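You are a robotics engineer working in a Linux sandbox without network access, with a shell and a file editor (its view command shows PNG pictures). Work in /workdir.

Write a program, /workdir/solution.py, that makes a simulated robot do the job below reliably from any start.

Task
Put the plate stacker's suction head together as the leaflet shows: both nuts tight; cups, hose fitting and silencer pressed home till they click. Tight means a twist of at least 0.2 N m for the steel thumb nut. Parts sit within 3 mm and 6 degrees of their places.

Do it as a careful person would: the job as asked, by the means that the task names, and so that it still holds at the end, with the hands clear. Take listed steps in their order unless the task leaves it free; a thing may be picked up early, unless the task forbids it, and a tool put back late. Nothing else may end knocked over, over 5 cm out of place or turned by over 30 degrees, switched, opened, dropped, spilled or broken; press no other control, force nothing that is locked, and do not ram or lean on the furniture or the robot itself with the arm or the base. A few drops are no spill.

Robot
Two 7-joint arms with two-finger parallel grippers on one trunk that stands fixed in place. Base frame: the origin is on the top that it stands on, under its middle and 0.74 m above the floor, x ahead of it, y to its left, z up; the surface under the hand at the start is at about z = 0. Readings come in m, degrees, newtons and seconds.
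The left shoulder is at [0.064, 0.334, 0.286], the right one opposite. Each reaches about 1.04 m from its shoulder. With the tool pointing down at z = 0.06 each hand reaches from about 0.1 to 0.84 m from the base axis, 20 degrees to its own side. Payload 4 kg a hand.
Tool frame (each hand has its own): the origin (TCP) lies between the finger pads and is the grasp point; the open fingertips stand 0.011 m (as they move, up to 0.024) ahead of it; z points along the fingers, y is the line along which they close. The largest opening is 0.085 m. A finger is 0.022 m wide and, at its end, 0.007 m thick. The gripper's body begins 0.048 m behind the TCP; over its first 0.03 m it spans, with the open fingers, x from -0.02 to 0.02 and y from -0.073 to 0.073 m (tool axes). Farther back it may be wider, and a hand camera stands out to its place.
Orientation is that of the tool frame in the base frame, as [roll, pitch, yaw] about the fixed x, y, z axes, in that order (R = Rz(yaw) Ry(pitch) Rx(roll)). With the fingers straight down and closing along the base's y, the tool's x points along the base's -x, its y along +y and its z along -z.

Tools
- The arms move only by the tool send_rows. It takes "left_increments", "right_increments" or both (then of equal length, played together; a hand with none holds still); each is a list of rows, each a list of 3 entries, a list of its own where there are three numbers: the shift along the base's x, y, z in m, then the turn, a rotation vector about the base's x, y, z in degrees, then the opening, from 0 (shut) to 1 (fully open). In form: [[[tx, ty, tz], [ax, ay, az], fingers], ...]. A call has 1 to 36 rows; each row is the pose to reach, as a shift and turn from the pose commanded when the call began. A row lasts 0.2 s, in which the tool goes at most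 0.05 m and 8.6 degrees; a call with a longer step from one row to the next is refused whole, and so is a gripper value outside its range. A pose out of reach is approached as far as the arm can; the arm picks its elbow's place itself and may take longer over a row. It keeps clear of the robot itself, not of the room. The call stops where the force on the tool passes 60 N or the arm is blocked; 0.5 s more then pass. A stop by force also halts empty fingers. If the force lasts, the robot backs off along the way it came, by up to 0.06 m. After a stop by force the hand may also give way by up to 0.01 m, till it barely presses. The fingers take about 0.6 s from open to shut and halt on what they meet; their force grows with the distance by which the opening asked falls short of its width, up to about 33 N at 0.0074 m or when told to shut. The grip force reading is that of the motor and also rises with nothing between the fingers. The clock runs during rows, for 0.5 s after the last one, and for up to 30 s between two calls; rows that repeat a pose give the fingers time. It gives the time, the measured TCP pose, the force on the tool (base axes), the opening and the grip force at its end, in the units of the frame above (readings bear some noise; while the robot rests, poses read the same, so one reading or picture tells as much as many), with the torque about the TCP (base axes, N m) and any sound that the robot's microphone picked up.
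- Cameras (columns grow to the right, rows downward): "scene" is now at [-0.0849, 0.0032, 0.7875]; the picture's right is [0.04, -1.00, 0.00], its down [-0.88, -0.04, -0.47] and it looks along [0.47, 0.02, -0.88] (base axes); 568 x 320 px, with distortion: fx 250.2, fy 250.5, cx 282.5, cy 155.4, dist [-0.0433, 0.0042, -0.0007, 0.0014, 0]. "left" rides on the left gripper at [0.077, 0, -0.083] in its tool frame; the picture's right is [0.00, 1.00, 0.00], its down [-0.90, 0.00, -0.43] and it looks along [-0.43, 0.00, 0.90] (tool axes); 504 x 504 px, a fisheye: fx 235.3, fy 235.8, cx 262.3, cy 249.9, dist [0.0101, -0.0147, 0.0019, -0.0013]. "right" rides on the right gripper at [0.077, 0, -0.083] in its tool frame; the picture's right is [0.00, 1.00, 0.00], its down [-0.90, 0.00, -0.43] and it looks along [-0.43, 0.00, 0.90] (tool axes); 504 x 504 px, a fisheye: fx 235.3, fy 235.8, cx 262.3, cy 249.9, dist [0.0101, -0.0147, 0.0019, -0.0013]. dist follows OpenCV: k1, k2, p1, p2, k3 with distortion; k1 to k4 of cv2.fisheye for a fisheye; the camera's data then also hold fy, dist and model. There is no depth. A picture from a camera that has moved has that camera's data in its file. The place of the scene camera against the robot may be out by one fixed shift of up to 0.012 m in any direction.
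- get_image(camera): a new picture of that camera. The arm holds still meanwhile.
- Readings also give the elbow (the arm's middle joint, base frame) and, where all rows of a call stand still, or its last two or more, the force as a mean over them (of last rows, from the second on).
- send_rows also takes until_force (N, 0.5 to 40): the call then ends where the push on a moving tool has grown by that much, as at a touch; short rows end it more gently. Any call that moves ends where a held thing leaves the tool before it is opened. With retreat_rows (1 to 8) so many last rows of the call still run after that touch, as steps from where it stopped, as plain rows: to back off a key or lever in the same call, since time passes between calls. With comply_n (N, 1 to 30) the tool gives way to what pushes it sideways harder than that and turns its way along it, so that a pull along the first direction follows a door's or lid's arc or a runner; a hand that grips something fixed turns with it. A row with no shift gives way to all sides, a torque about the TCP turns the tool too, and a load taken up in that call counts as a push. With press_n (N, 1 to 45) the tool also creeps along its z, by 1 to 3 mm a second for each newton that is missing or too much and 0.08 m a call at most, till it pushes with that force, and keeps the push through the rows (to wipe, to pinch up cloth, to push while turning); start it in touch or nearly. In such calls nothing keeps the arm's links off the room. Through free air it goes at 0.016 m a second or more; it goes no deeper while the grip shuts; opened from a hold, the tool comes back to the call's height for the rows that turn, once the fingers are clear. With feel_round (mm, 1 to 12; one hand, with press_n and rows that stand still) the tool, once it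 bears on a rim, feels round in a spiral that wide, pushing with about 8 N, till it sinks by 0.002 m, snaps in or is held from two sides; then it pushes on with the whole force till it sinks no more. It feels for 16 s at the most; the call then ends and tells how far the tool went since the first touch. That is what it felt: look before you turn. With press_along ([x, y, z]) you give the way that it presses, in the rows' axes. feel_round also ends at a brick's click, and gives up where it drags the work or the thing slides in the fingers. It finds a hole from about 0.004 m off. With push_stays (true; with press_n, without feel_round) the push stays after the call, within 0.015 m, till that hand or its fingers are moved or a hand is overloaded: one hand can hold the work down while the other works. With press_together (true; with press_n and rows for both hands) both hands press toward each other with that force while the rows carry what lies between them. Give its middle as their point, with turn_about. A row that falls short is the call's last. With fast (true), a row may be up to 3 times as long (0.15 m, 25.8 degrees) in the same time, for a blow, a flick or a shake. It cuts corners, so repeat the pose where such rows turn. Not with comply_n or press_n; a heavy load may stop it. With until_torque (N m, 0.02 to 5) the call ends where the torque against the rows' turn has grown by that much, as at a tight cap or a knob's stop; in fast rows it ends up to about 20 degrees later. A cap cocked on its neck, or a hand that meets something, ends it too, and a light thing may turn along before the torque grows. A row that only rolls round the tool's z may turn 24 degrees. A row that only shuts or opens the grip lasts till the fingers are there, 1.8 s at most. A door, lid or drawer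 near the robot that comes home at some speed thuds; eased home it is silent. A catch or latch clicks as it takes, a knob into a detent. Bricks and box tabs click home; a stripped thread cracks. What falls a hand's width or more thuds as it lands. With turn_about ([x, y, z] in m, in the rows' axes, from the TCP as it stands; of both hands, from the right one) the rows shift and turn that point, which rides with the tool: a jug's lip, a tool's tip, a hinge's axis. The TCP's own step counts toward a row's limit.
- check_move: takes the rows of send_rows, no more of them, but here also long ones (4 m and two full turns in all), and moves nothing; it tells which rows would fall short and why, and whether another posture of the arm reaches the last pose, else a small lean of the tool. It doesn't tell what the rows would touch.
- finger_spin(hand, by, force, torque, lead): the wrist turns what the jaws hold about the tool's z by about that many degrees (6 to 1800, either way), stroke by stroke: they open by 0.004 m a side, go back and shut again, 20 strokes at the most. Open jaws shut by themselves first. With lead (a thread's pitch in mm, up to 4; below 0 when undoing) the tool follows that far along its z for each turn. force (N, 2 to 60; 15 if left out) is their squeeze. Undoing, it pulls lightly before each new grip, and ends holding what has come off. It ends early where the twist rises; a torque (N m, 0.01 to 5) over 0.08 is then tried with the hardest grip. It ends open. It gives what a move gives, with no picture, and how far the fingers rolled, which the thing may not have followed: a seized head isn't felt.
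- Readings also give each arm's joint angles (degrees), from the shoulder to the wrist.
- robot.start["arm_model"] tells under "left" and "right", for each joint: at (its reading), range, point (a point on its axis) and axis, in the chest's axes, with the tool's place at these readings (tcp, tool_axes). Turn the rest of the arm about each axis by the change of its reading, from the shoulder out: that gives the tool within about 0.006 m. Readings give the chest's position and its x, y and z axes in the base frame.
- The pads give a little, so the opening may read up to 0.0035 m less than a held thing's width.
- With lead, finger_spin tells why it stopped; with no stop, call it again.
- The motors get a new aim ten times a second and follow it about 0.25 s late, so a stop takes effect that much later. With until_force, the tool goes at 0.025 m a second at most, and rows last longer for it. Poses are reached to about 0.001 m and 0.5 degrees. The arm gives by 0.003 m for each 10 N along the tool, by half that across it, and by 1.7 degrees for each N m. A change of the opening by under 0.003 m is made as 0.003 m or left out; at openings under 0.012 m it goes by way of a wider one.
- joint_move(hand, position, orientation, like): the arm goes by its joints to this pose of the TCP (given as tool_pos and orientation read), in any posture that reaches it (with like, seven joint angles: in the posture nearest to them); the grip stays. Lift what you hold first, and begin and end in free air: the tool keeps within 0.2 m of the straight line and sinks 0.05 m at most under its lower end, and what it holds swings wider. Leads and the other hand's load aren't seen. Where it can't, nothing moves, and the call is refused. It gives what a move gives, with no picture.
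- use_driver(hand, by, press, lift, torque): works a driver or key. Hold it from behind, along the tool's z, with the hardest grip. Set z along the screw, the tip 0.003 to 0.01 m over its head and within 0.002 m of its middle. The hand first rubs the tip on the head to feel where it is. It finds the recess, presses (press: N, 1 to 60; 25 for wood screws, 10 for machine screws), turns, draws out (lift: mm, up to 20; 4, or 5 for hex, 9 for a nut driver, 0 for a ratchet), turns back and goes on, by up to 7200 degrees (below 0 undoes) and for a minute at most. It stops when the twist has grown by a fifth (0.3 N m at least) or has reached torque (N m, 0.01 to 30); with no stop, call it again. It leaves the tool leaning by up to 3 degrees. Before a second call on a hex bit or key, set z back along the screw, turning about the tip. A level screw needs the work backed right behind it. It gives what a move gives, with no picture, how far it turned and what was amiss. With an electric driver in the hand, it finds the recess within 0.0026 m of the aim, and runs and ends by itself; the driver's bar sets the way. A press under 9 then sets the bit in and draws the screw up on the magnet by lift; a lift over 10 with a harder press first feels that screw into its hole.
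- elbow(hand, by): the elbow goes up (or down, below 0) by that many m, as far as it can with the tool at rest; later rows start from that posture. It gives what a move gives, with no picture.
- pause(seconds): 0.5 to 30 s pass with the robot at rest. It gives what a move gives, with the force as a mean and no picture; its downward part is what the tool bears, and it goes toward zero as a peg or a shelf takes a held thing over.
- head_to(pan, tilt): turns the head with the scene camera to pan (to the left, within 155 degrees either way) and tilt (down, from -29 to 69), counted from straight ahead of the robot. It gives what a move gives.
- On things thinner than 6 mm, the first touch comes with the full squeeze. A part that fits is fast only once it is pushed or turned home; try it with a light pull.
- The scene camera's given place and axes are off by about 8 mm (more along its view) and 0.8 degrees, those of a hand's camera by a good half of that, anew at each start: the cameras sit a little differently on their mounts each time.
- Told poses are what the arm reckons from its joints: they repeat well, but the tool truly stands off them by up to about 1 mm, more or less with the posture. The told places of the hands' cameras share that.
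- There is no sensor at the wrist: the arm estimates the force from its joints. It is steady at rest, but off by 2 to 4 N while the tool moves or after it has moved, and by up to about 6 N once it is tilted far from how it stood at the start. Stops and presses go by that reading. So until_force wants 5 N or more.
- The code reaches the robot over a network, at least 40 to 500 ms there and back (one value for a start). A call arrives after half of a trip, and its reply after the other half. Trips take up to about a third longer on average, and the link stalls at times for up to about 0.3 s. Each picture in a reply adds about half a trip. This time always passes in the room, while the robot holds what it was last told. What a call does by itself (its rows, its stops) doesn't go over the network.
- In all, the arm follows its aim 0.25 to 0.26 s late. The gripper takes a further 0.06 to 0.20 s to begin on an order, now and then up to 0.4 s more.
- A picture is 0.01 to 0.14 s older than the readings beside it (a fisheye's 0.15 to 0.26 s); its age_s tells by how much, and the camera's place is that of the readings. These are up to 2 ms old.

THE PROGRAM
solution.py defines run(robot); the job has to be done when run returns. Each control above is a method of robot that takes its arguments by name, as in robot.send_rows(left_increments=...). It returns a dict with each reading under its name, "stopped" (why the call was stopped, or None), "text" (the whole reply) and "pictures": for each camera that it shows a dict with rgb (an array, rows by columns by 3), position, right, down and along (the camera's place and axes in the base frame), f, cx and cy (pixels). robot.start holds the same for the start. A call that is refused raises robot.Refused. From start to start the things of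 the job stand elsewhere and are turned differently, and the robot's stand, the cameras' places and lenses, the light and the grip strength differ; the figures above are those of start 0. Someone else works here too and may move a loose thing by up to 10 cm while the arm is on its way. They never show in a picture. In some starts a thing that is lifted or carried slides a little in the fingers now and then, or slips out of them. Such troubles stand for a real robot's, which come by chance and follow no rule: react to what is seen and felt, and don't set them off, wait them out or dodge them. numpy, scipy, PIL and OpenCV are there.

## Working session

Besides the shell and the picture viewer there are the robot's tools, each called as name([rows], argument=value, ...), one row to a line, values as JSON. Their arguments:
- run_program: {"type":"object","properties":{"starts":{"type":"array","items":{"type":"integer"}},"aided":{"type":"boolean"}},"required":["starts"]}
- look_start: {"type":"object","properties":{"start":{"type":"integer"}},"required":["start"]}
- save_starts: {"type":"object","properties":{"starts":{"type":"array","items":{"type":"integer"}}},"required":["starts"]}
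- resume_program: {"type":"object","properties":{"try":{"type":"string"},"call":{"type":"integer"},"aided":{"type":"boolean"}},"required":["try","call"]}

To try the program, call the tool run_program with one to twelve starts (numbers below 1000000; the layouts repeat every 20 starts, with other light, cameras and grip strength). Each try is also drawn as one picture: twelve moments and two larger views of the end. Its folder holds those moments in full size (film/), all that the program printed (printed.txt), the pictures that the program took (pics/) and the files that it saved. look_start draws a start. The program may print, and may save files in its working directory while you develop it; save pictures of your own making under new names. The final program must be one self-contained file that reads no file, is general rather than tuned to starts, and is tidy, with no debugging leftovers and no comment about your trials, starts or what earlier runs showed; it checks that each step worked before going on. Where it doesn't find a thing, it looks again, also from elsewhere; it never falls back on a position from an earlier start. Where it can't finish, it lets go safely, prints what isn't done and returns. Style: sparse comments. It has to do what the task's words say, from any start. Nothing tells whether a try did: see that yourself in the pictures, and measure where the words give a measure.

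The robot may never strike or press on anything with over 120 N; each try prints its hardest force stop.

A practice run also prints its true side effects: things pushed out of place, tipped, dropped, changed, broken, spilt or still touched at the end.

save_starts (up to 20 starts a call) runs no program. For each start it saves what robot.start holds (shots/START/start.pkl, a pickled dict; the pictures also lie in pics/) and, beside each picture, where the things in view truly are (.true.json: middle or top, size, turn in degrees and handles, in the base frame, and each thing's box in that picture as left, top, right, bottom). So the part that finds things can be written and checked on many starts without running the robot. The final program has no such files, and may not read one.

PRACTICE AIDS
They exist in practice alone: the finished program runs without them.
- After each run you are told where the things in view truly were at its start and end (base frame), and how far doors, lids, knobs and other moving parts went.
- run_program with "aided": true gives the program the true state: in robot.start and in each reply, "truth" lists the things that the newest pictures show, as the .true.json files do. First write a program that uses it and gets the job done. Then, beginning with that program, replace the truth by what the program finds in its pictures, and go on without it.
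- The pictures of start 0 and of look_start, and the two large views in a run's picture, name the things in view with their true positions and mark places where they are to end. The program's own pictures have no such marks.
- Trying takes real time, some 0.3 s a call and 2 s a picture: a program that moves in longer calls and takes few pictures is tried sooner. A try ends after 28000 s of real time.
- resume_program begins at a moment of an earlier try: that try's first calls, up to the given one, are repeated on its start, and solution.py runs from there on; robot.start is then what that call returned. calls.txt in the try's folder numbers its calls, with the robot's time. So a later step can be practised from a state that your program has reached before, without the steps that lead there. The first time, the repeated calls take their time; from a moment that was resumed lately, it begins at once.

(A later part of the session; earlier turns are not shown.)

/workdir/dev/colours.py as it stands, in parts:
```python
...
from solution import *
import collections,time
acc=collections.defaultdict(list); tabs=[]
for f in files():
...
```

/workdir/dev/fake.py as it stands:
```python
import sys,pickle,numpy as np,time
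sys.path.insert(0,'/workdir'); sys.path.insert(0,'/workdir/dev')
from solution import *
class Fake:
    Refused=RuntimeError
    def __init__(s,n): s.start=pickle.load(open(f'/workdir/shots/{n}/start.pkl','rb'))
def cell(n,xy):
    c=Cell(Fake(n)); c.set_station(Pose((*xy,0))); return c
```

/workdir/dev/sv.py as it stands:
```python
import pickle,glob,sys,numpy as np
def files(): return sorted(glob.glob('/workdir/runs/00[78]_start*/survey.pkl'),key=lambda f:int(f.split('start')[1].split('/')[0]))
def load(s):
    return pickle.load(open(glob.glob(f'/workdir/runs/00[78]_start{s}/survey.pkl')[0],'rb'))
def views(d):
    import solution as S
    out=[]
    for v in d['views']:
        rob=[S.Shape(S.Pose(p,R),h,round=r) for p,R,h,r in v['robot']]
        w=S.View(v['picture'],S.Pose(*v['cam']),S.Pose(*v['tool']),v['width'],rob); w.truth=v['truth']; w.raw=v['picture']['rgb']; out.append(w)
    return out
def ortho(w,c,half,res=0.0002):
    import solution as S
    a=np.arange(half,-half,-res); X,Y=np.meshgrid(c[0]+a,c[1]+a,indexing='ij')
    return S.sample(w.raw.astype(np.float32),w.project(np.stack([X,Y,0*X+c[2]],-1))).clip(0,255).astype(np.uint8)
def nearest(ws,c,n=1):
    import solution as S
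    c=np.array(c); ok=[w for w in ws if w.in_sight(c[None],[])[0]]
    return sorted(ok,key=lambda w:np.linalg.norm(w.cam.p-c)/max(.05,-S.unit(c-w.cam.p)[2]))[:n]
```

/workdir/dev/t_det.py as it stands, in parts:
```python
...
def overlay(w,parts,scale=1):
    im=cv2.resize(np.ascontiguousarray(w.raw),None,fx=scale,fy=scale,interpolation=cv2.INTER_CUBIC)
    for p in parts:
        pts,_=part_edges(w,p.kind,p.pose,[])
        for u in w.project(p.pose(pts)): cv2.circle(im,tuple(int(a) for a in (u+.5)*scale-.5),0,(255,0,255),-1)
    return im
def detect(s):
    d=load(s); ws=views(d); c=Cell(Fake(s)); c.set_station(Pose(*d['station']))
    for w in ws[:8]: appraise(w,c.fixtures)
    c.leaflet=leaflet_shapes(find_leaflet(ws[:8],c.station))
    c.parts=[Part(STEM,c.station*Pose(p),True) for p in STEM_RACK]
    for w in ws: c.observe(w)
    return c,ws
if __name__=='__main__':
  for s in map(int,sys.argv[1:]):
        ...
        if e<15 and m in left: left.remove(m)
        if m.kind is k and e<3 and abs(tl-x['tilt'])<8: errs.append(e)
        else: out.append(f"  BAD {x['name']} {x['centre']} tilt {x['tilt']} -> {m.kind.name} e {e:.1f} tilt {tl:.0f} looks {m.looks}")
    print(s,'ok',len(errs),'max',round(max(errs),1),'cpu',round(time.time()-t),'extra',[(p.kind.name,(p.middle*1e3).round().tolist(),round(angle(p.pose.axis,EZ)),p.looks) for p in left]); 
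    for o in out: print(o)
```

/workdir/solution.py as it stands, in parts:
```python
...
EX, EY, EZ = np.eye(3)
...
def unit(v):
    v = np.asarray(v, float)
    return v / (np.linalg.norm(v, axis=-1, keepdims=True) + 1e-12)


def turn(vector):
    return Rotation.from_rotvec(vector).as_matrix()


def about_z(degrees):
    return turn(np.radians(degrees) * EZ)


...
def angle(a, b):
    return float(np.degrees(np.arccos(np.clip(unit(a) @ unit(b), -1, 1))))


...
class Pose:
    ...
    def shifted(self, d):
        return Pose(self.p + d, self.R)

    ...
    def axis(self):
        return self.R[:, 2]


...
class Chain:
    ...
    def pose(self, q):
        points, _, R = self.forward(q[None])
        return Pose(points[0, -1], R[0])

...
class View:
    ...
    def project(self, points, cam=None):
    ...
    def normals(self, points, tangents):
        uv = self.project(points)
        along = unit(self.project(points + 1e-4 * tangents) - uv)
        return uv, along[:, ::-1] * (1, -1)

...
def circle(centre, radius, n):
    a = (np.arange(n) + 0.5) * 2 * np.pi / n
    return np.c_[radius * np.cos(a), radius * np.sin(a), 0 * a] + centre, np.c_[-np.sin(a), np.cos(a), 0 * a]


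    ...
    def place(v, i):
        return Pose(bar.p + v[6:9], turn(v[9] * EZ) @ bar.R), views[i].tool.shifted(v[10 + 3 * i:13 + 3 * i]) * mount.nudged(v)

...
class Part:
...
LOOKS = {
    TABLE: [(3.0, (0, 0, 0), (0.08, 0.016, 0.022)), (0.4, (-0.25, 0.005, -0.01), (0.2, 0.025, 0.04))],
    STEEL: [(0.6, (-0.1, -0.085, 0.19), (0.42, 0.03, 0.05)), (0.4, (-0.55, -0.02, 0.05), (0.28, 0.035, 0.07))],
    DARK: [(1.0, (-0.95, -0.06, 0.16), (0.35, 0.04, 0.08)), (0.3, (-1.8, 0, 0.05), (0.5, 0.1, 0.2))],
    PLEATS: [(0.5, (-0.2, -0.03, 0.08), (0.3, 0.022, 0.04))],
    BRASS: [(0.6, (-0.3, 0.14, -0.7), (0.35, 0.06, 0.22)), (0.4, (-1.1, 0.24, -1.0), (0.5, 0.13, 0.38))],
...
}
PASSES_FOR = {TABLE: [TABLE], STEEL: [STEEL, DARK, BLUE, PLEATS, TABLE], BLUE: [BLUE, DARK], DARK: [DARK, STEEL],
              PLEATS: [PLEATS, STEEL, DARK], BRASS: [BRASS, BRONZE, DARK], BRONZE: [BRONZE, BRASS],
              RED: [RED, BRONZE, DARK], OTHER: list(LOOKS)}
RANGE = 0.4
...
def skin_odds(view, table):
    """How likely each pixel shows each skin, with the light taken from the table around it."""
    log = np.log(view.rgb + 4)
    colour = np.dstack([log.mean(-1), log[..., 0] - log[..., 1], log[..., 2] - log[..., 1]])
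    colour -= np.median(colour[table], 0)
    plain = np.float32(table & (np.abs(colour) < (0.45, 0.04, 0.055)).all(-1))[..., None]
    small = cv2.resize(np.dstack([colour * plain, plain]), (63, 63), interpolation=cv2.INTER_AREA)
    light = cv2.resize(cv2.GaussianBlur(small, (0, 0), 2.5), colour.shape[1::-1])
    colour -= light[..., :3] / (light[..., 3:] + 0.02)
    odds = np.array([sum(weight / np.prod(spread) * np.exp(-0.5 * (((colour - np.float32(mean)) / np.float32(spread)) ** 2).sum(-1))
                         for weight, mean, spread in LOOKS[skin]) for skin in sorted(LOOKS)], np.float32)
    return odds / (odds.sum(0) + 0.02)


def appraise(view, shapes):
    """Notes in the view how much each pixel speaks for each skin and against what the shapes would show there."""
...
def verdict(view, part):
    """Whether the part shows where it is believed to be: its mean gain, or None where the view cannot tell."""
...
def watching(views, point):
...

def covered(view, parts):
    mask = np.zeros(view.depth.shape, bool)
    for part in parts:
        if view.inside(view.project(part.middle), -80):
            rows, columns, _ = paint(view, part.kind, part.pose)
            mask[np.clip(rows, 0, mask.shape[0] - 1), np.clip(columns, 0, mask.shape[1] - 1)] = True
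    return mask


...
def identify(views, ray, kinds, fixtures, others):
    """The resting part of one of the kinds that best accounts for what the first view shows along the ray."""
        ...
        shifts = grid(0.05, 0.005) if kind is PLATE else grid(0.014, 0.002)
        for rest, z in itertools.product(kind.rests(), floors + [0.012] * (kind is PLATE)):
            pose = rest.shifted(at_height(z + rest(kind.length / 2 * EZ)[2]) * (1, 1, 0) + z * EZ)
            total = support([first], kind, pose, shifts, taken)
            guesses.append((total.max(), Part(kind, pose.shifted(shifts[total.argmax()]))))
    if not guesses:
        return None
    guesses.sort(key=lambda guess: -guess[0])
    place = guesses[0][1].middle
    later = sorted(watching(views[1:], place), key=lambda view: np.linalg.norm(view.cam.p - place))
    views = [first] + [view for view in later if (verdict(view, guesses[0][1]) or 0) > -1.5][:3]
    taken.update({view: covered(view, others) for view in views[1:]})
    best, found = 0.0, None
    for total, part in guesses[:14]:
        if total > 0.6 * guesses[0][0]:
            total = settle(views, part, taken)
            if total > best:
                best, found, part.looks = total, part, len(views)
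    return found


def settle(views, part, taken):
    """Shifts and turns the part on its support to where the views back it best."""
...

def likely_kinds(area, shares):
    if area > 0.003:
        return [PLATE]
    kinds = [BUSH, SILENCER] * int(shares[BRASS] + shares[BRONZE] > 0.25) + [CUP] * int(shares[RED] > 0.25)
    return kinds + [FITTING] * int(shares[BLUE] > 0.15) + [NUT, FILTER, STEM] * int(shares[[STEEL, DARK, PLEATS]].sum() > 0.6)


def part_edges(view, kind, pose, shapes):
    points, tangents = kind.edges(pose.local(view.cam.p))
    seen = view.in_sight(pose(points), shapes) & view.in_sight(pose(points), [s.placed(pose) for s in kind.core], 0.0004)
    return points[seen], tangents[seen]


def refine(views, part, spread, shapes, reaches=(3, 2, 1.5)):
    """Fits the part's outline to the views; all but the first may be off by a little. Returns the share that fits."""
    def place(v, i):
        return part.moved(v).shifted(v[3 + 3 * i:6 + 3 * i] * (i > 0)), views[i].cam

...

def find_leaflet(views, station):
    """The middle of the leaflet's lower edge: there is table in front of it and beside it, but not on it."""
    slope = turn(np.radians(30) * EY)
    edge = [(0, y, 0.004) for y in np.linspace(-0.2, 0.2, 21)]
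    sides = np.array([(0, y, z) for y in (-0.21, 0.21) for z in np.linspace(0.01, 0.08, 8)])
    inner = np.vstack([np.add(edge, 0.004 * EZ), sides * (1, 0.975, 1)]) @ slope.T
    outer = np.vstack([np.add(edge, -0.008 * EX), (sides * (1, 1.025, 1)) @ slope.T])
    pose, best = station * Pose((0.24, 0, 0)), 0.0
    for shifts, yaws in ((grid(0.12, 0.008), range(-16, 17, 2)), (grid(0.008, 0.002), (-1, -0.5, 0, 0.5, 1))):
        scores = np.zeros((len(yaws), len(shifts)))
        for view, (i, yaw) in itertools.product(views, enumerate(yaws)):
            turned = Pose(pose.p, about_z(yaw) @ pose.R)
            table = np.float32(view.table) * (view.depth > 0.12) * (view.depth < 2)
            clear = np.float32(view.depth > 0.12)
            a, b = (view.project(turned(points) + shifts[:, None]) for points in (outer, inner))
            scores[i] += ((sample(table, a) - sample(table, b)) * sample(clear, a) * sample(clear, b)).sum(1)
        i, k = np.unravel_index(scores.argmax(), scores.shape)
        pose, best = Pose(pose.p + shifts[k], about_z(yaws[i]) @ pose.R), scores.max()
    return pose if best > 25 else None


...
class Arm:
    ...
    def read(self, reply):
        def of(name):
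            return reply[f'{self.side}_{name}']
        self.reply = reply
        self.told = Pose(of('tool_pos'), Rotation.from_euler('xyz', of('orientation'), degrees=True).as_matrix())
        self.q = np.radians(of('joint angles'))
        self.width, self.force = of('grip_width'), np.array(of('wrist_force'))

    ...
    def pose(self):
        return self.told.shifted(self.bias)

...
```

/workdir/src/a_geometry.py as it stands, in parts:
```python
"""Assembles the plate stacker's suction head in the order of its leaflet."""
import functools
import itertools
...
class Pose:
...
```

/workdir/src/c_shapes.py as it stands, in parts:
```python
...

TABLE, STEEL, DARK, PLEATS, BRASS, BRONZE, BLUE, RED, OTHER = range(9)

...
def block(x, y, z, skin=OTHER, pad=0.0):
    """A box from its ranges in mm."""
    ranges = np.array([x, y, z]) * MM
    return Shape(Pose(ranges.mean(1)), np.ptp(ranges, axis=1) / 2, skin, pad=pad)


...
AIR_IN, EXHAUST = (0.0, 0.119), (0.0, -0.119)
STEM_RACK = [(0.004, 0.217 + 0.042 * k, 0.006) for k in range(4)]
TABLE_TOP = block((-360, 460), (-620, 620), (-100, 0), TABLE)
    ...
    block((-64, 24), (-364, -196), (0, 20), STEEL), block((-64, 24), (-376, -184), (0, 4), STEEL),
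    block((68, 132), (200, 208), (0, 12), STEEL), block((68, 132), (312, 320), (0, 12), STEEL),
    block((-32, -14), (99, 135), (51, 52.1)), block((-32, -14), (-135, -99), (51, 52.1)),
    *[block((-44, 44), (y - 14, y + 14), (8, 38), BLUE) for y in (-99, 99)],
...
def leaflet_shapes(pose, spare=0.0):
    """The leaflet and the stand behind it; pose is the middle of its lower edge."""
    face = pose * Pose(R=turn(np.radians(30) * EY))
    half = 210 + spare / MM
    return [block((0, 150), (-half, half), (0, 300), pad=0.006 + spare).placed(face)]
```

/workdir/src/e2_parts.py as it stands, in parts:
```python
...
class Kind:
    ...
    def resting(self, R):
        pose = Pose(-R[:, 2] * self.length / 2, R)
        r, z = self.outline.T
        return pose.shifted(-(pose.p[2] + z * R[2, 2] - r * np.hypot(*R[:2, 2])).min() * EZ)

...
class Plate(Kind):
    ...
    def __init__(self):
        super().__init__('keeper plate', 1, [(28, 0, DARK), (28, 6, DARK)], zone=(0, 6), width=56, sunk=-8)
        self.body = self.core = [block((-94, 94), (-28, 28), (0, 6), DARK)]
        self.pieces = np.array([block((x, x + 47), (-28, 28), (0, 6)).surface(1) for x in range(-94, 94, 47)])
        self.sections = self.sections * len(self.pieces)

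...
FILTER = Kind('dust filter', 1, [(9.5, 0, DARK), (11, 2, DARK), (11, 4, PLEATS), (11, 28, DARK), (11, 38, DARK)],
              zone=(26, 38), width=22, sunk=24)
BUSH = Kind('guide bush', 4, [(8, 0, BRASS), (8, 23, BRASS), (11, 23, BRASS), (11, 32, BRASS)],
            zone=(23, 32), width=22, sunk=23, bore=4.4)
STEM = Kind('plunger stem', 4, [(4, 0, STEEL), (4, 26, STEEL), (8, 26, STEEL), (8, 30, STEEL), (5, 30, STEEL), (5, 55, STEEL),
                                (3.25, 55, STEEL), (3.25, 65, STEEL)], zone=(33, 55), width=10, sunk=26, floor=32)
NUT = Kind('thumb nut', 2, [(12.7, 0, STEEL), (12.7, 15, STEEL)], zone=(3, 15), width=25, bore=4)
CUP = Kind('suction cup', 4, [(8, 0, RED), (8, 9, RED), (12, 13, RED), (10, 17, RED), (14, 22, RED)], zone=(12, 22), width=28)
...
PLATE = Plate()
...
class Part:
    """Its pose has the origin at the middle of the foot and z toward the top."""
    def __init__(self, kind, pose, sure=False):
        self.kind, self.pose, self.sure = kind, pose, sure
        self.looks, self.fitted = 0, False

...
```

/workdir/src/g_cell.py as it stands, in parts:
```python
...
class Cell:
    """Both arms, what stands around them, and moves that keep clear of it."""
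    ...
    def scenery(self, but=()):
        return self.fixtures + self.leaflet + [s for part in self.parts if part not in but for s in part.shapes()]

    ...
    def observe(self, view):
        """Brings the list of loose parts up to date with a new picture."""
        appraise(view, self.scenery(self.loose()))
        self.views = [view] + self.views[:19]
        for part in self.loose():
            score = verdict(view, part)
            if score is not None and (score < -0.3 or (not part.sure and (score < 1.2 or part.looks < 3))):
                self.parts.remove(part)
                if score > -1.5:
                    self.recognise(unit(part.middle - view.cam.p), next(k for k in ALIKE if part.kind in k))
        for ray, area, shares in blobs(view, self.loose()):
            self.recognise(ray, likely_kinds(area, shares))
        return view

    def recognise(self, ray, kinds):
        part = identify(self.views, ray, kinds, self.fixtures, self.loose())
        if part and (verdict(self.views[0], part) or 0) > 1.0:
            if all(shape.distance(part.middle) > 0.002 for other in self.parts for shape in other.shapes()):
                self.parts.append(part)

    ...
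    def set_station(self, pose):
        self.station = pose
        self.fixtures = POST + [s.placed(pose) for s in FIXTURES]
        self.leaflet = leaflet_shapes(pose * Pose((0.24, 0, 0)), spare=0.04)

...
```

```bash
cd /workdir; cat > dev/t_map.py <<'E'
import sys; sys.path.insert(0,'/workdir/dev'); sys.path.insert(0,'/workdir')
from t_det import *
d=load(6); ws=views(d); c=Cell(Fake(6)); c.set_station(Pose(*d['station']))
for w in ws[:8]: appraise(w,c.fixtures)
c.leaflet=leaflet_shapes(find_leaflet(ws[:8],c.station))
pal=np.array([(0,0,0),(200,200,200),(90,90,130),(120,200,120),(255,220,0),(200,120,60),(40,90,255),(255,0,0)])
ims=[]
for w in (ws[2],ws[8]):
    appraise(w,c.scenery()); g=np.float32(w.gain); k=g[1:].argmax(0)+1; m=g[1:].max(0)
    im=pal[k]*np.clip(m/2.5,0,1)[...,None]+np.array((0,50,0))*(m<-1)[...,None]
    ims.append(np.hstack([w.raw,im.astype(np.uint8)]))
Image.fromarray(np.vstack(ims)).resize((1410,1410),Image.NEAREST).save('/tmp/m.png')
E
python dev/t_map.py
```

```text
(no output)
```

View /tmp/m.png

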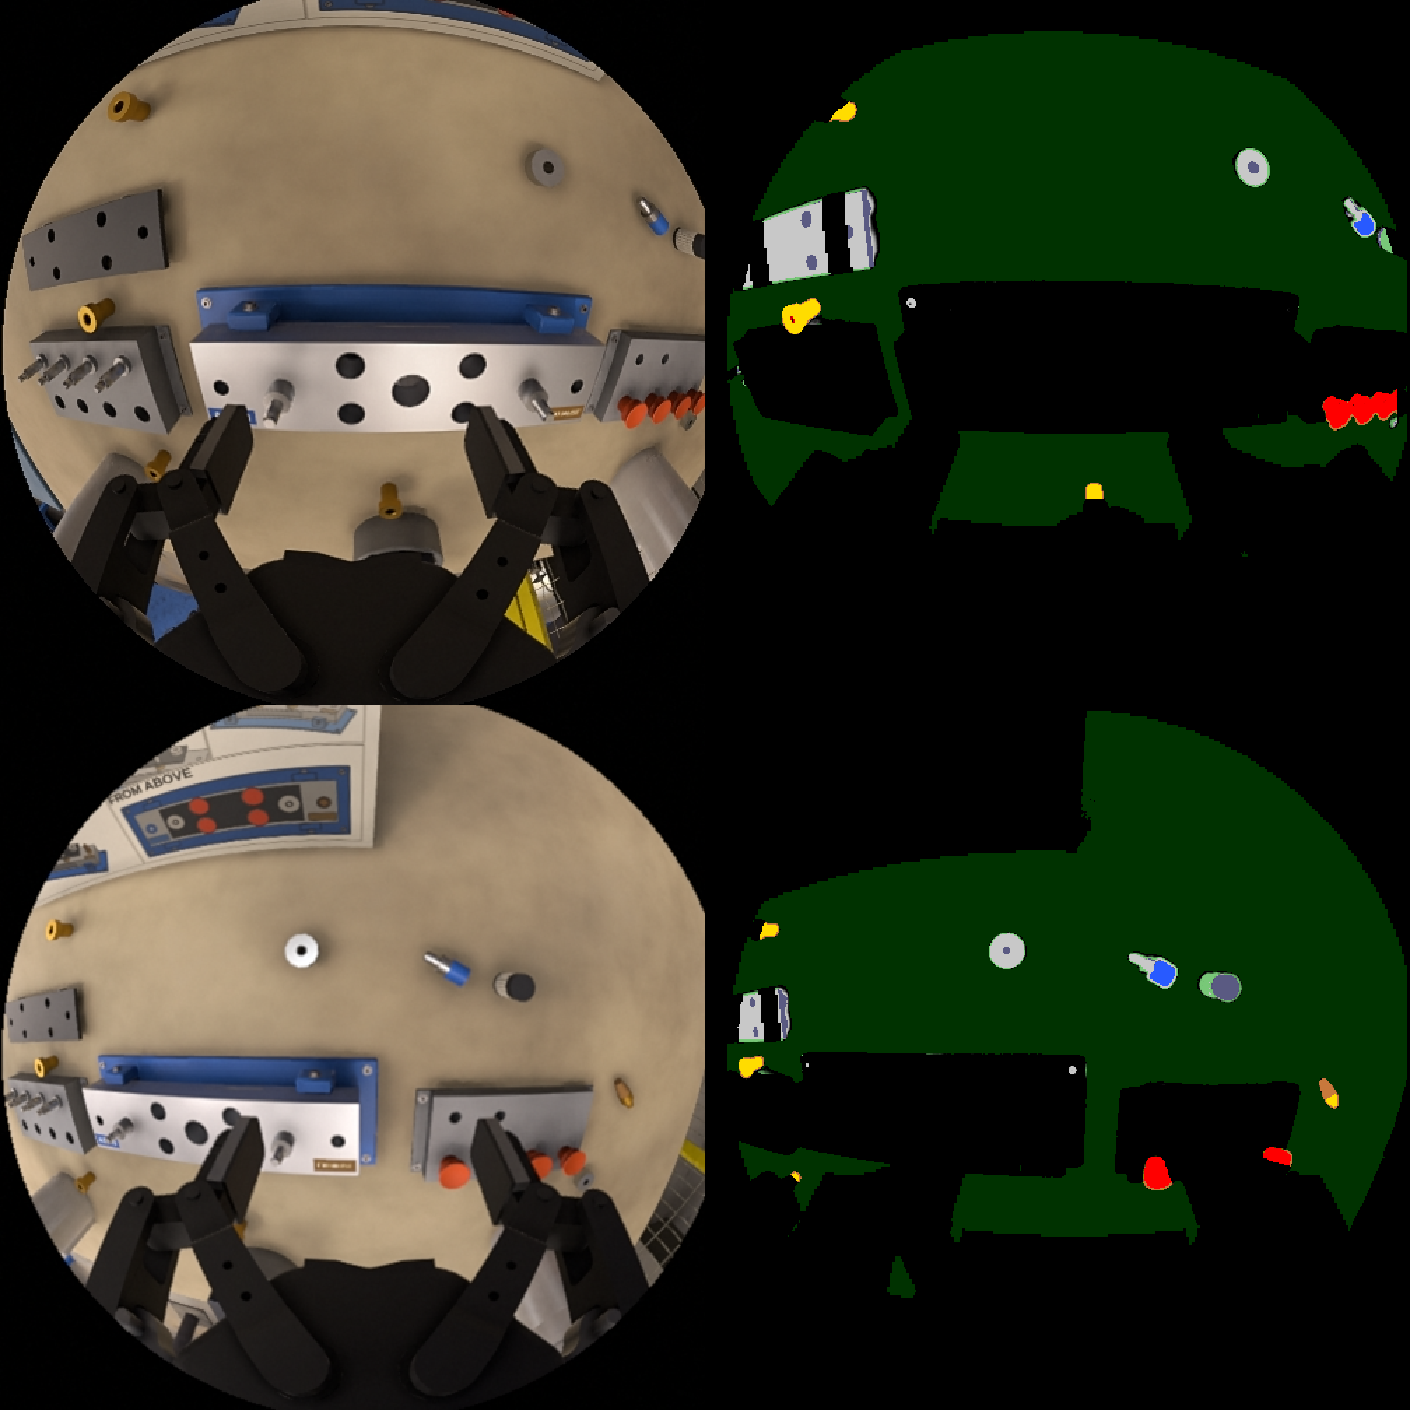

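```bash
cd /workdir; python - <<'E'
s=open('src/e3_sight.py').read()
s=s.replace('''    TABLE: [(3.0, (0, 0, 0), (0.08, 0.016, 0.022)), (0.4, (-0.25, 0.005, -0.01), (0.2, 0.025, 0.04))],
''','''    TABLE: [(3.0, (0, 0, 0), (0.08, 0.016, 0.022))],
    SHADE: [(0.4, (-0.35, 0.005, -0.01), (0.2, 0.025, 0.04))],
''')
s=s.replace("PASSES_FOR = {TABLE: [TABLE], STEEL: [STEEL, DARK, BLUE, PLEATS, TABLE], BLUE: [BLUE, DARK], DARK: [DARK, STEEL],",
"MAY_SHOW = [(TABLE, SHADE, 1), (STEEL, SHADE, 1), (STEEL, DARK, 0.6), (STEEL, PLEATS, 0.5), (DARK, STEEL, 0.3), (PLEATS, SHADE, 0.5),\n            (PLEATS, STEEL, 0.3), (BRASS, BRONZE, 0.4), (BRONZE, BRASS, 0.2)]\nPASSES_FOR = {TABLE: [TABLE], STEEL: [STEEL, DARK, BLUE, PLEATS, TABLE], BLUE: [BLUE, DARK], DARK: [DARK, STEEL],")
s=s.replace('''    return odds / (odds.sum(0) + 0.02)
''','''    odds /= odds.sum(0) + 0.02
    mixed = odds.copy()
    for skin, look, share in MAY_SHOW:
        mixed[skin] += share * odds[look]
    return mixed[:SHADE]
''')
s=s.replace("OTHER: list(LOOKS)}","OTHER: list(range(SHADE))}")
s=s.replace('''            total = settle(views, part, taken)
''','''            total = settle(views, part, taken) * np.mean([sharpness(view, part) for view in views])
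            total *= 1 if part.pose.axis[2] > 0.9 else 0.9
''')
s=s.replace('''def likely_kinds(''','''def sharpness(view, part):
    """How much of the part's outline lies on edges of the picture, from 0 to 1."""
    points, tangents = part_edges(view, part.kind, part.pose, [])
    if len(points) < 10:
        return 0.5
    steps = view.steps(*view.normals(part.pose(points), tangents @ part.pose.R.T), np.array([-0.7, 0, 0.7])).max(1)
    return float((steps / (steps + 8)).mean())


def likely_kinds(''')
s=s.replace('''    if area > 0.003:
        return [PLATE]
''','''    if area > 0.0016 and shares[[STEEL, DARK]].sum() > 0.7:
        return [PLATE]
''')
open('src/e3_sight.py','w').write(s)
s=open('src/c_shapes.py').read()
s=s.replace("TABLE, STEEL, DARK, PLEATS, BRASS, BRONZE, BLUE, RED, OTHER = range(9)","TABLE, STEEL, DARK, PLEATS, BRASS, BRONZE, BLUE, RED, SHADE, OTHER = range(10)")
s=s.replace("block((68, 132), (312, 320), (0, 12), STEEL),","block((68, 132), (312, 320), (0, 12), STEEL),\n    block((90, 110), (208, 312), (0, 4), STEEL),")
s=s.replace("STEM_RACK = [","PLATE_REST = Pose((0.1, 0.26, 0.012), about_z(90))\nSTEM_RACK = [")
open('src/c_shapes.py','w').write(s)
s=open('src/e2_parts.py').read()
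s=s.replace("[(28, 0, DARK), (28, 6, DARK)]","[(28, 0, STEEL), (28, 6, STEEL)]")
open('src/e2_parts.py','w').write(s)
s=open('dev/t_det.py').read()
s=s.replace("for p in STEM_RACK]","for p in STEM_RACK]+[Part(PLATE,c.station*PLATE_REST,True)]")
s=s.replace("[(p.kind.name,(p.middle*1e3).round().tolist(),round(angle(p.pose.axis,EZ)),p.looks) for p in left]","' '.join(f'{p.kind.name[-5:]}{(p.middle*1e3).round().astype(int).tolist()}t{angle(p.pose.axis,EZ):.0f}l{p.looks}' for p in left[:7])")
s=s.replace("    for o in out: print(o)","    for o in out: print(o)\n    pickle.dump([(p.kind.name,p.pose.p,p.pose.R) for p in c.parts],open(f'/tmp/det{s}.pkl','wb'))")
open('dev/t_det.py','w').write(s)
E
cat > dev/par.sh <<'E'
#!/bin/bash
# usage: par.sh script.py "a b c" "d e f"
export OMP_NUM_THREADS=1
python $1 $2 > /tmp/a.txt 2>&1 &
python $1 $3 > /tmp/b.txt 2>&1
wait; cat /tmp/a.txt /tmp/b.txt
E
chmod +x dev/par.sh; cat src/*.py dev/phys3_main.py > solution.py; dev/par.sh dev/t_det.py "0 2 3 4 6 7" "8 10 11 14 15"
```

```text
0 ok 15 max 3.0 cpu 23 extra tting[405, -257, 8]t90l3 encer[463, -124, 8]t99l4
  BAD suction cup [0.248, -0.441, 0.031] tilt 0 -> suction cup e 3.8 tilt 0 looks 3
2 ok 16 max 2.1 cpu 20 extra tting[433, -35, 8]t90l3 encer[207, -350, 8]t99l2
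3 ok 14 max 2.5 cpu 27 extra tting[181, -123, 8]t90l3 encer[292, -314, 8]t99l3
  BAD guide bush [0.337, -0.016, 0.024] tilt 0 -> guide bush e 3.2 tilt 0 looks 3
  BAD steel thumb nut [0.36, -0.405, 0.008] tilt 0 -> thumb nut e 4.1 tilt 0 looks 3
4 ok 14 max 2.5 cpu 27 extra tting[386, 99, 8]t90l3 encer[446, -111, 8]t99l3
  BAD guide bush [0.303, 0.217, 0.013] tilt 60 -> guide bush e 3.0 tilt 83 looks 4
  BAD dust filter [0.356, -0.125, 0.019] tilt 0 -> thumb nut e 6.8 tilt 90 looks 4
6 ok 15 max 2.0 cpu 23 extra tting[370, -194, 8]t90l3 encer[253, -414, 8]t99l2
  BAD suction cup [0.198, -0.249, 0.031] tilt 0 -> suction cup e 5.0 tilt 0 looks 4
7 ok 15 max 2.6 cpu 26 extra tting[288, -423, 8]t90l3 encer[316, -567, 8]t99l3
  BAD suction cup [0.148, -0.499, 0.031] tilt 0 -> suction cup e 5.7 tilt 0 looks 3
8 ok 15 max 2.4 cpu 23 extra tting[280, -456, 8]t90l2 encer[152, -280, 8]t99l3
  BAD steel thumb nut [0.317, -0.266, 0.008] tilt 0 -> thumb nut e 3.5 tilt 0 looks 3
10 ok 14 max 2.5 cpu 23 extra tting[388, -278, 8]t90l3 encer[115, -445, 8]t99l2
  BAD suction cup [0.198, -0.349, 0.031] tilt 0 -> suction cup e 3.4 tilt 0 looks 3
  BAD suction cup [0.198, -0.391, 0.031] tilt 0 -> suction cup e 7.2 tilt 0 looks 3
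11 ok 16 max 2.4 cpu 21 extra encer[361, -184, 8]t99l3 tting[388, -237, 8]t90l4
14 ok 14 max 2.9 cpu 23 extra encer[383, -402, 8]t99l3 tting[95, -233, 8]t90l3
  BAD dust filter [0.204, -0.416, 0.019] tilt 0 -> dust filter e 4.3 tilt 0 looks 3
  BAD suction cup [0.248, -0.441, 0.031] tilt 0 -> suction cup e 5.3 tilt 0 looks 3
15 ok 16 max 2.5 cpu 21 extra encer[241, -267, 8]t99l3
  BAD suction cup [0.198, -0.391, 0.031] tilt 0 -> suction cup e 4.7 tilt 0 looks 3
```

```bash
cd /workdir; python - <<'E'
s=open('src/e3_sight.py').read()
s=s.replace('''    place = guesses[0][1].middle
    later = sorted(watching(views[1:], place), key=lambda view: np.linalg.norm(view.cam.p - place))
    views = [first] + [view for view in later if (verdict(view, guesses[0][1]) or 0) > -1.5][:3]
''','''    views = witnesses(views, guesses[0][1])
''')
s=s.replace('''                best, found, part.looks = total, part, len(views)
''','''                best, found = total, part
                part.range = min(np.linalg.norm(view.cam.p - part.middle) for view in views) if len(views) > 2 else RANGE
''')
s=s.replace('''def covered(view''','''def witnesses(views, part):
    """The newest view, and the three nearest of the others that show something at the part's place."""
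    near = sorted(watching(views[1:], part.middle), key=lambda view: np.linalg.norm(view.cam.p - part.middle))
    return views[:1] + list(itertools.islice((view for view in near if (verdict(view, part) or 0) > -1), 3))


def covered(view''')
s=s.replace('''def find_leaflet(''','''def measure(views, part, others, shapes):
    """Pins down the pose of a resting part; one that lies may also lean on something."""
    views = witnesses(views, part)
    taken = {view: covered(view, others) for view in views}
    kind, spread = part.kind, np.r_[0.002, 0.002, 0.0004, np.radians([0.3, 0.3, 3])]
    if abs(part.pose.axis[2]) < 0.95:
        centred = kind.resting(part.pose.R)
        floor = part.middle - centred(kind.length / 2 * EZ)
        level = unit(np.cross(EZ, part.pose.axis))
        options = [Part(kind, kind.resting(turn(np.radians(lean) * level) @ part.pose.R).shifted(floor))
                   for lean in (0, 8, -8, 16, -16, 24, -24, 32, -32)]
        scores = [settle(views, option, taken) * np.mean([sharpness(view, option) for view in views]) for option in options]
        part.pose = options[np.argmax(scores * np.r_[1.04, np.ones(8)])].pose
        spread = np.r_[0.002, 0.002, 0.0007, np.radians([3, 3, 4])]
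    elif kind is not STEM:
        settle(views, part, taken)
    return refine(views[:3], part, spread, shapes)


def find_leaflet(''')
open('src/e3_sight.py','w').write(s)
s=open('src/e2_parts.py').read()
s=s.replace("self.looks, self.fitted = 0, False","self.range, self.fitted = np.inf, False")
open('src/e2_parts.py','w').write(s)
s=open('src/g_cell.py').read()
s=s.replace('''            if score is not None and (score < -0.3 or (not part.sure and (score < 1.2 or part.looks < 3))):''','''            nearer = np.linalg.norm(part.middle - view.cam.p) < 0.9 * part.range
            if score is not None and (score < -0.3 or (not part.sure and (score < 0.8 or nearer))):''')
s=s.replace("(verdict(self.views[0], part) or 0) > 1.0","(verdict(self.views[0], part) or 0) > 0.8")
open('src/g_cell.py','w').write(s)
s=open('dev/t_det.py').read()
s=s.replace("l{p.looks}","").replace(" looks {m.looks}","")
s=s.replace("    return c,ws\n","""    for p in c.parts:
        vs=sorted(watching(c.views,p.middle),key=lambda v:np.linalg.norm(v.cam.p-p.middle))
        p.views=vs; p.share=measure(vs,p,[o for o in c.parts if o is not p],c.scenery([p]))
    return c,ws
""")
s=s.replace("e<3 and abs(tl-x['tilt'])<8","e<1.6 and abs(tl-x['tilt'])<4")
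s=s.replace("    for o in out: print(o)\n","""    for o in out: print(o)
    ims=[]
    for p in sorted(c.parts,key=lambda p:abs(p.pose.axis[2]))[:2]+[[q for q in c.parts if q.kind is k][0] for k in (BUSH,CUP,NUT,FILTER,STEM)]:
        w=p.views[0]; u=((w.project(p.middle)+.5)*5).astype(int); im=np.pad(overlay(w,[p],5),((100,100),(100,100),(0,0))); ims.append(im[u[1]:u[1]+200,u[0]:u[0]+200])
    Image.fromarray(np.hstack(ims)).save(f'/tmp/ov{s}.png')
""")
s=s.replace("cv2.circle(im,tuple(int(a) for a in (u+.5)*scale-.5),0,(255,0,255),-1)","cv2.circle(im,tuple(int(a) for a in (u+.5)*scale),1,(0,255,0),-1)")
open('dev/t_det.py','w').write(s)
E
cat src/*.py dev/phys3_main.py > solution.py; dev/par.sh dev/t_det.py "0 2 3 4 6 7" "8 10 11 14 15"; python -c "
from PIL import Image; import numpy as np
Image.fromarray(np.vstack([np.array(Image.open(f'/tmp/ov{s}.png')) for s in (0,3,4,6,7,11)])).save('/tmp/m.png')"
```

```text
0 ok 12 max 1.5 cpu 29 extra encer[463, -123, 9]t93 tting[407, -256, 8]t91
  BAD guide bush [0.324, 0.254, 0.009] tilt 83 -> guide bush e 1.7 tilt 83
  BAD guide bush [0.381, -0.035, 0.016] tilt 0 -> guide bush e 1.6 tilt 0
  BAD plunger stem [0.294, 0.119, 0.039] tilt 0 -> plunger stem e 2.4 tilt 0
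  BAD guide bush [0.277, 0.301, 0.016] tilt 0 -> guide bush e 2.0 tilt 0
2 ok 16 max 1.2 cpu 24 extra tting[433, -36, 8]t91 encer[207, -351, 9]t91
3 ok 11 max 1.3 cpu 30 extra tting[180, -123, 8]t91 encer[292, -314, 9]t90
  BAD plunger stem [0.294, 0.203, 0.039] tilt 0 -> plunger stem e 1.7 tilt 0
  BAD plunger stem [0.294, 0.161, 0.039] tilt 0 -> plunger stem e 1.6 tilt 0
  BAD guide bush [0.433, -0.036, 0.016] tilt 0 -> guide bush e 2.0 tilt 0
  BAD steel thumb nut [0.462, -0.103, 0.008] tilt 0 -> thumb nut e 2.1 tilt 0
  BAD steel thumb nut [0.36, -0.405, 0.008] tilt 0 -> thumb nut e 1.9 tilt 0
4 ok 15 max 1.6 cpu 30 extra tting[386, 99, 8]t90 encer[446, -111, 8]t92
  BAD dust filter [0.356, -0.125, 0.019] tilt 0 -> thumb nut e 7.4 tilt 89
Traceback (most recent call last):
  File "/workdir/dev/t_det.py", line 37, in <module>
    for p in sorted(c.parts,key=lambda p:abs(p.pose.axis[2]))[:2]+[[q for q in c.parts if q.kind is k][0] for k in (BUSH,CUP,NUT,FILTER,STEM)]:
                                                                   ~~~~~~~~~~~~~~~~~~~~~~~~~~~~~~~~~~~^^^
IndexError: list index out of range
8 ok 16 max 1.6 cpu 28 extra tting[279, -457, 8]t90 encer[152, -280, 9]t88
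10 ok 15 max 1.6 cpu 29 extra tting[388, -278, 8]t91 encer[116, -445, 9]t93
  BAD plunger stem [0.244, 0.253, 0.039] tilt 0 -> plunger stem e 2.5 tilt 0
11 ok 9 max 1.3 cpu 24 extra encer[361, -185, 9]t91 tting[390, -239, 8]t82
  BAD plunger stem [0.244, 0.311, 0.039] tilt 0 -> plunger stem e 2.0 tilt 0
  BAD guide bush [0.143, 0.12, 0.016] tilt 0 -> guide bush e 2.2 tilt 0
  BAD plunger stem [0.244, 0.269, 0.039] tilt 0 -> plunger stem e 2.3 tilt 0
  BAD guide bush [0.42, 0.114, 0.016] tilt 0 -> guide bush e 2.6 tilt 0
  BAD plunger stem [0.244, 0.227, 0.039] tilt 0 -> plunger stem e 2.0 tilt 0
  BAD dust filter [0.049, -0.245, 0.019] tilt 0 -> dust filter e 2.0 tilt 0
  BAD keeper plate [0.34, 0.27, 0.015] tilt 0 -> keeper plate e 1.9 tilt 0
14 ok 14 max 1.6 cpu 28 extra tting[95, -232, 9]t90 encer[383, -400, 9]t88 b nut[203, -428, 15]t72
  BAD guide bush [0.185, -0.085, 0.016] tilt 0 -> guide bush e 1.7 tilt 0
  BAD dust filter [0.204, -0.416, 0.019] tilt 0 -> thumb nut e 10.5 tilt 55
Traceback (most recent call last):
  File "/workdir/dev/t_det.py", line 37, in <module>
    for p in sorted(c.parts,key=lambda p:abs(p.pose.axis[2]))[:2]+[[q for q in c.parts if q.kind is k][0] for k in (BUSH,CUP,NUT,FILTER,STEM)]:
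                                                                   ~~~~~~~~~~~~~~~~~~~~~~~~~~~~~~~~~~~^^^
IndexError: list index out of rangeTraceback (most recent call last):
  File "<string>", line 3, in <module>
    Image.fromarray(np.vstack([np.array(Image.open(f'/tmp/ov{s}.png')) for s in (0,3,4,6,7,11)])).save('/tmp/m.png')
                                        ~~~~~~~~~~^^^^^^^^^^^^^^^^^^^
    fp = builtins.open(filename, "rb")
FileNotFoundError: [Errno 2] No such file or directory: '/tmp/ov4.png'
```

View /tmp/m.png

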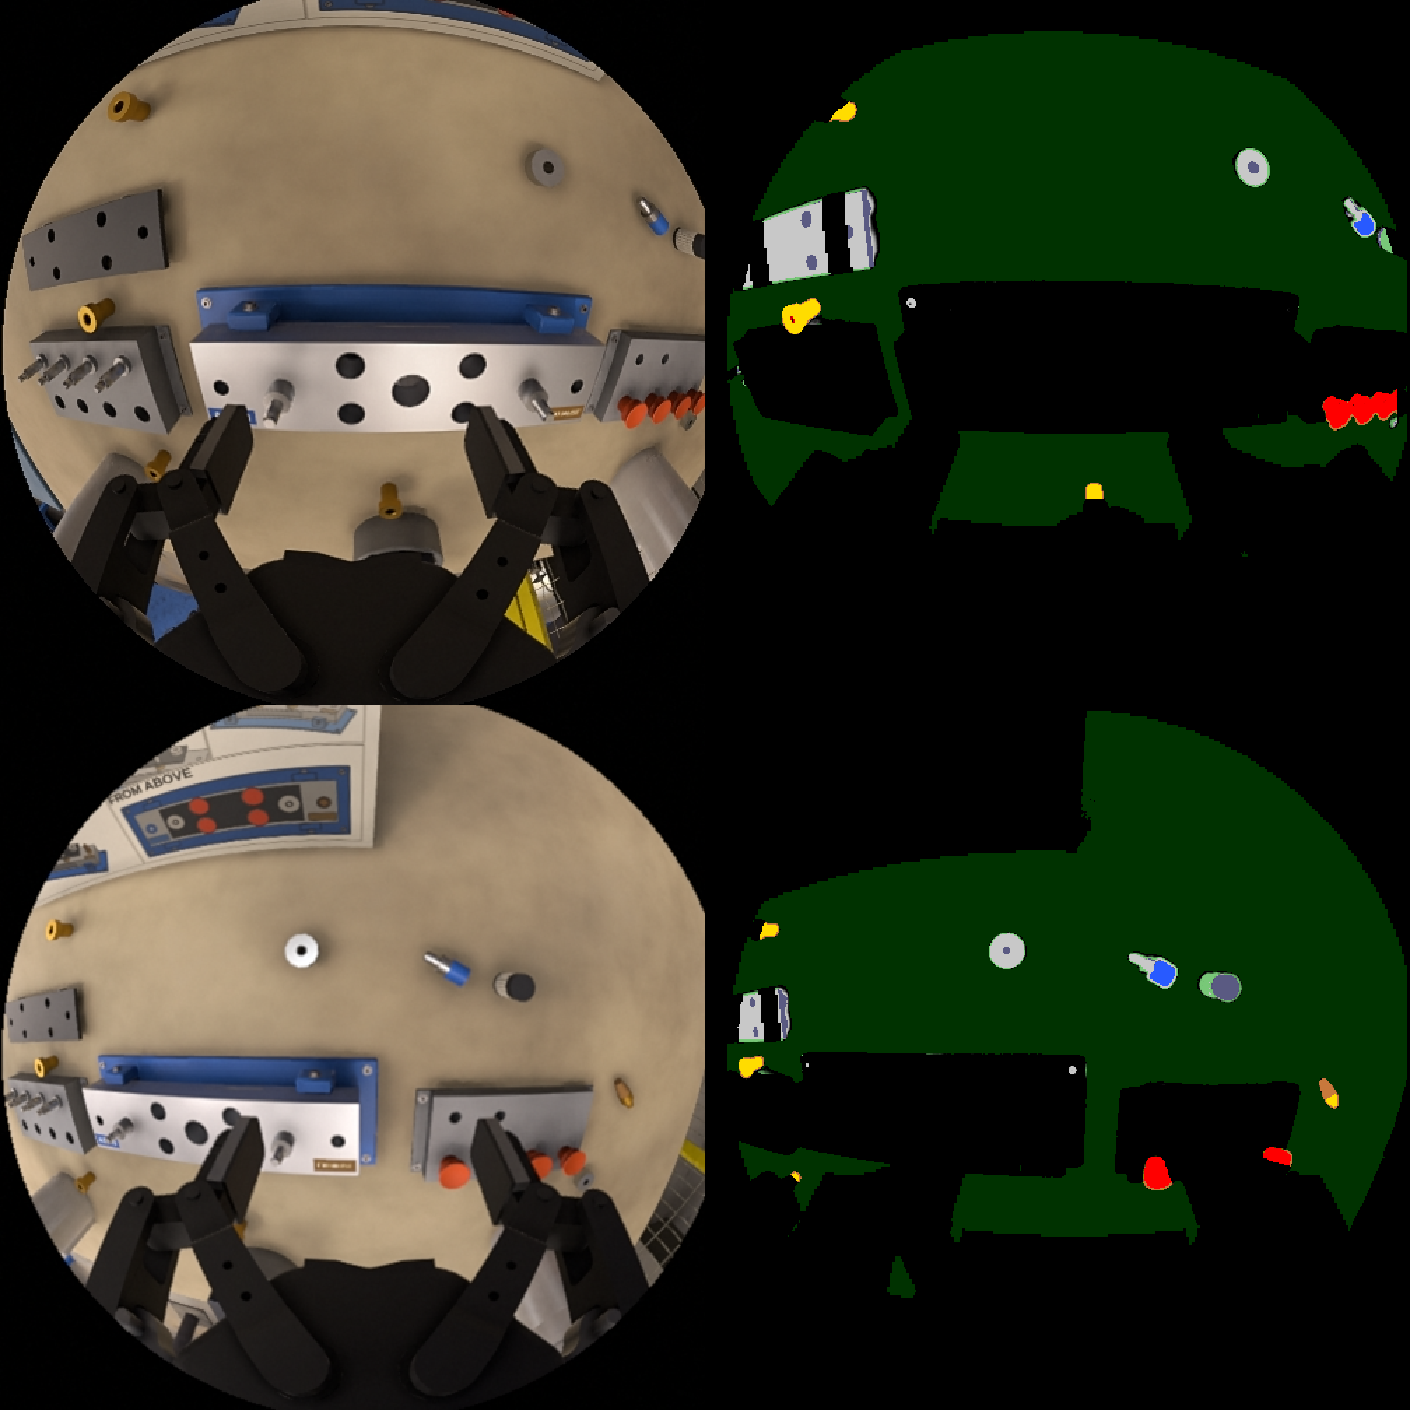

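```bash
cd /workdir; cat > dev/t_f.py <<'E'
import sys; sys.path.insert(0,'/workdir/dev'); sys.path.insert(0,'/workdir')
from t_det import *
pal=np.array([(0,0,0),(200,200,200),(90,90,130),(120,200,120),(255,220,0),(200,120,60),(40,90,255),(255,0,0)])
rows=[]
for s,xy in ((4,(0.356,-0.125)),(14,(0.204,-0.416))):
    d=load(s); ws=views(d); c=Cell(Fake(s)); c.set_station(Pose(*d['station'])); c.leaflet=[]
    for w in ws: appraise(w,c.scenery())
    p=Part(FILTER,Pose((*xy,0))); vs=sorted(watching(ws,p.middle),key=lambda v:np.linalg.norm(v.cam.p-p.middle))[:4]
    q=identify(vs,unit(p.middle-vs[0].cam.p),[NUT],c.fixtures,[])
    for x in (p,q): print(s,x.kind.name,round(settle(vs,x,{})),[round(sharpness(v,x),2) for v in vs],[verdict(v,x) and round(verdict(v,x),1) for v in vs])
    ims=[]
    for w in vs:
        u=((w.project(p.middle)+.5)*4).astype(int); cut=lambda im:np.pad(im,((100,100),(100,100),(0,0)))[u[1]+20:u[1]+180,u[0]+20:u[0]+180]
        g=np.float32(w.gain)[[STEEL,DARK,PLEATS]].transpose(1,2,0); m=cv2.resize(np.uint8(np.clip(g*40+128,0,255)),None,fx=4,fy=4,interpolation=0)
        ims+=[cut(overlay(w,[p],4)),cut(m)]
    rows.append(np.hstack(ims))
Image.fromarray(np.vstack(rows)).save('/tmp/m.png')
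E
rm /tmp/m.png; python dev/t_f.py
```

```text
4 dust filter 5907 [0.79, 0.81, 0.71, 0.76] [2.3, 2.3, 2.0, 2.2]
4 thumb nut 4546 [0.53, 0.58, 0.51, 0.54] [2.4, 2.2, 2.5, 2.2]
14 dust filter 3107 [0.77, 0.78, 0.8, 0.7] [1.5, 2.3, 2.1, 2.1]
14 thumb nut 2336 [0.53, 0.56, 0.64, 0.58] [2.0, 2.4, 2.3, 1.9]
```

View /tmp/m.png

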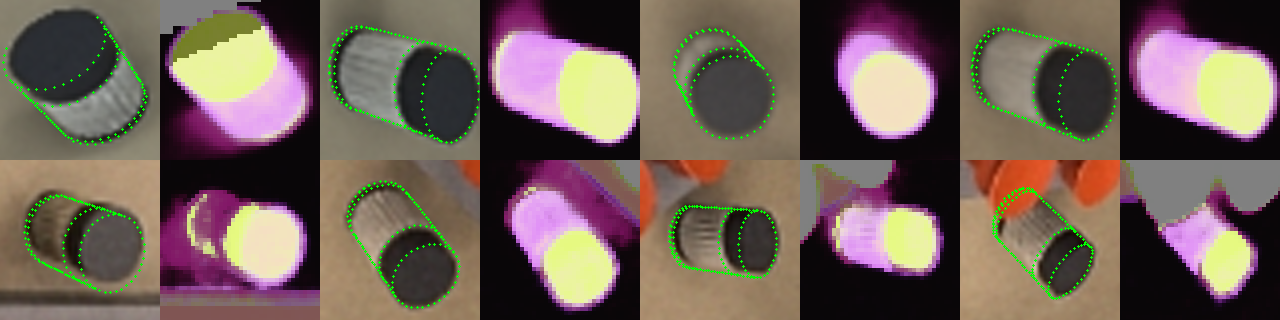

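```bash
cd /workdir; python - <<'E'
s=open('src/e3_sight.py').read()
s=s.replace('''    best, found = 0.0, None
    for total, part in guesses[:14]:
        if total > 0.6 * guesses[0][0]:
''','''    best, found, tried = 0.0, None, collections.Counter()
    for total, part in guesses:
        sort = part.kind, round(part.pose.axis[2])
        tried[sort] += 1
        if tried[sort] <= 4 and total > 0.55 * guesses[0][0]:
''')
open('src/e3_sight.py','w').write(s)
s=open('src/a_geometry.py').read()
s=s.replace("import functools","import collections\nimport functools")
open('src/a_geometry.py','w').write(s)
s=open('dev/t_det.py').read()
s=s.replace("e<1.6 and","e<2.8 and")
open('dev/t_det.py','w').write(s)
E
cat src/*.py dev/phys3_main.py > solution.py; dev/par.sh dev/t_det.py "0 2 3 4 6 7" "8 10 11 14 15"; python -c "
from PIL import Image; import numpy as np
Image.fromarray(np.vstack([np.array(Image.open(f'/tmp/ov{s}.png')) for s in (0,3,4,7,11)])).save('/tmp/m.png')"
```

```text
0 ok 16 max 2.4 cpu 25 extra encer[463, -123, 9]t93 tting[407, -256, 8]t91
2 ok 16 max 1.2 cpu 22 extra tting[433, -36, 8]t91 encer[207, -351, 9]t91
3 ok 16 max 2.1 cpu 29 extra tting[180, -123, 8]t91 encer[292, -314, 9]t90
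4 ok 15 max 1.6 cpu 27 extra tting[386, 99, 8]t90 encer[446, -111, 8]t92
  BAD dust filter [0.356, -0.125, 0.019] tilt 0 -> thumb nut e 7.4 tilt 90
Traceback (most recent call last):
  File "/workdir/dev/t_det.py", line 37, in <module>
    for p in sorted(c.parts,key=lambda p:abs(p.pose.axis[2]))[:2]+[[q for q in c.parts if q.kind is k][0] for k in (BUSH,CUP,NUT,FILTER,STEM)]:
                                                                   ~~~~~~~~~~~~~~~~~~~~~~~~~~~~~~~~~~~^^^
IndexError: list index out of range
8 ok 16 max 1.6 cpu 25 extra tting[279, -457, 8]t90 encer[152, -280, 9]t88
10 ok 16 max 2.5 cpu 24 extra tting[388, -278, 8]t91 encer[116, -445, 9]t93
11 ok 16 max 2.6 cpu 24 extra encer[361, -185, 9]t91 tting[390, -239, 8]t82
14 ok 16 max 1.7 cpu 25 extra tting[95, -232, 9]t90 encer[383, -400, 9]t88
15 ok 17 max 1.6 cpu 23 extra encer[242, -266, 9]t98Traceback (most recent call last):
  File "<string>", line 3, in <module>
    Image.fromarray(np.vstack([np.array(Image.open(f'/tmp/ov{s}.png')) for s in (0,3,4,7,11)])).save('/tmp/m.png')
                                        ~~~~~~~~~~^^^^^^^^^^^^^^^^^^^
    fp = builtins.open(filename, "rb")
FileNotFoundError: [Errno 2] No such file or directory: '/tmp/ov4.png'
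```

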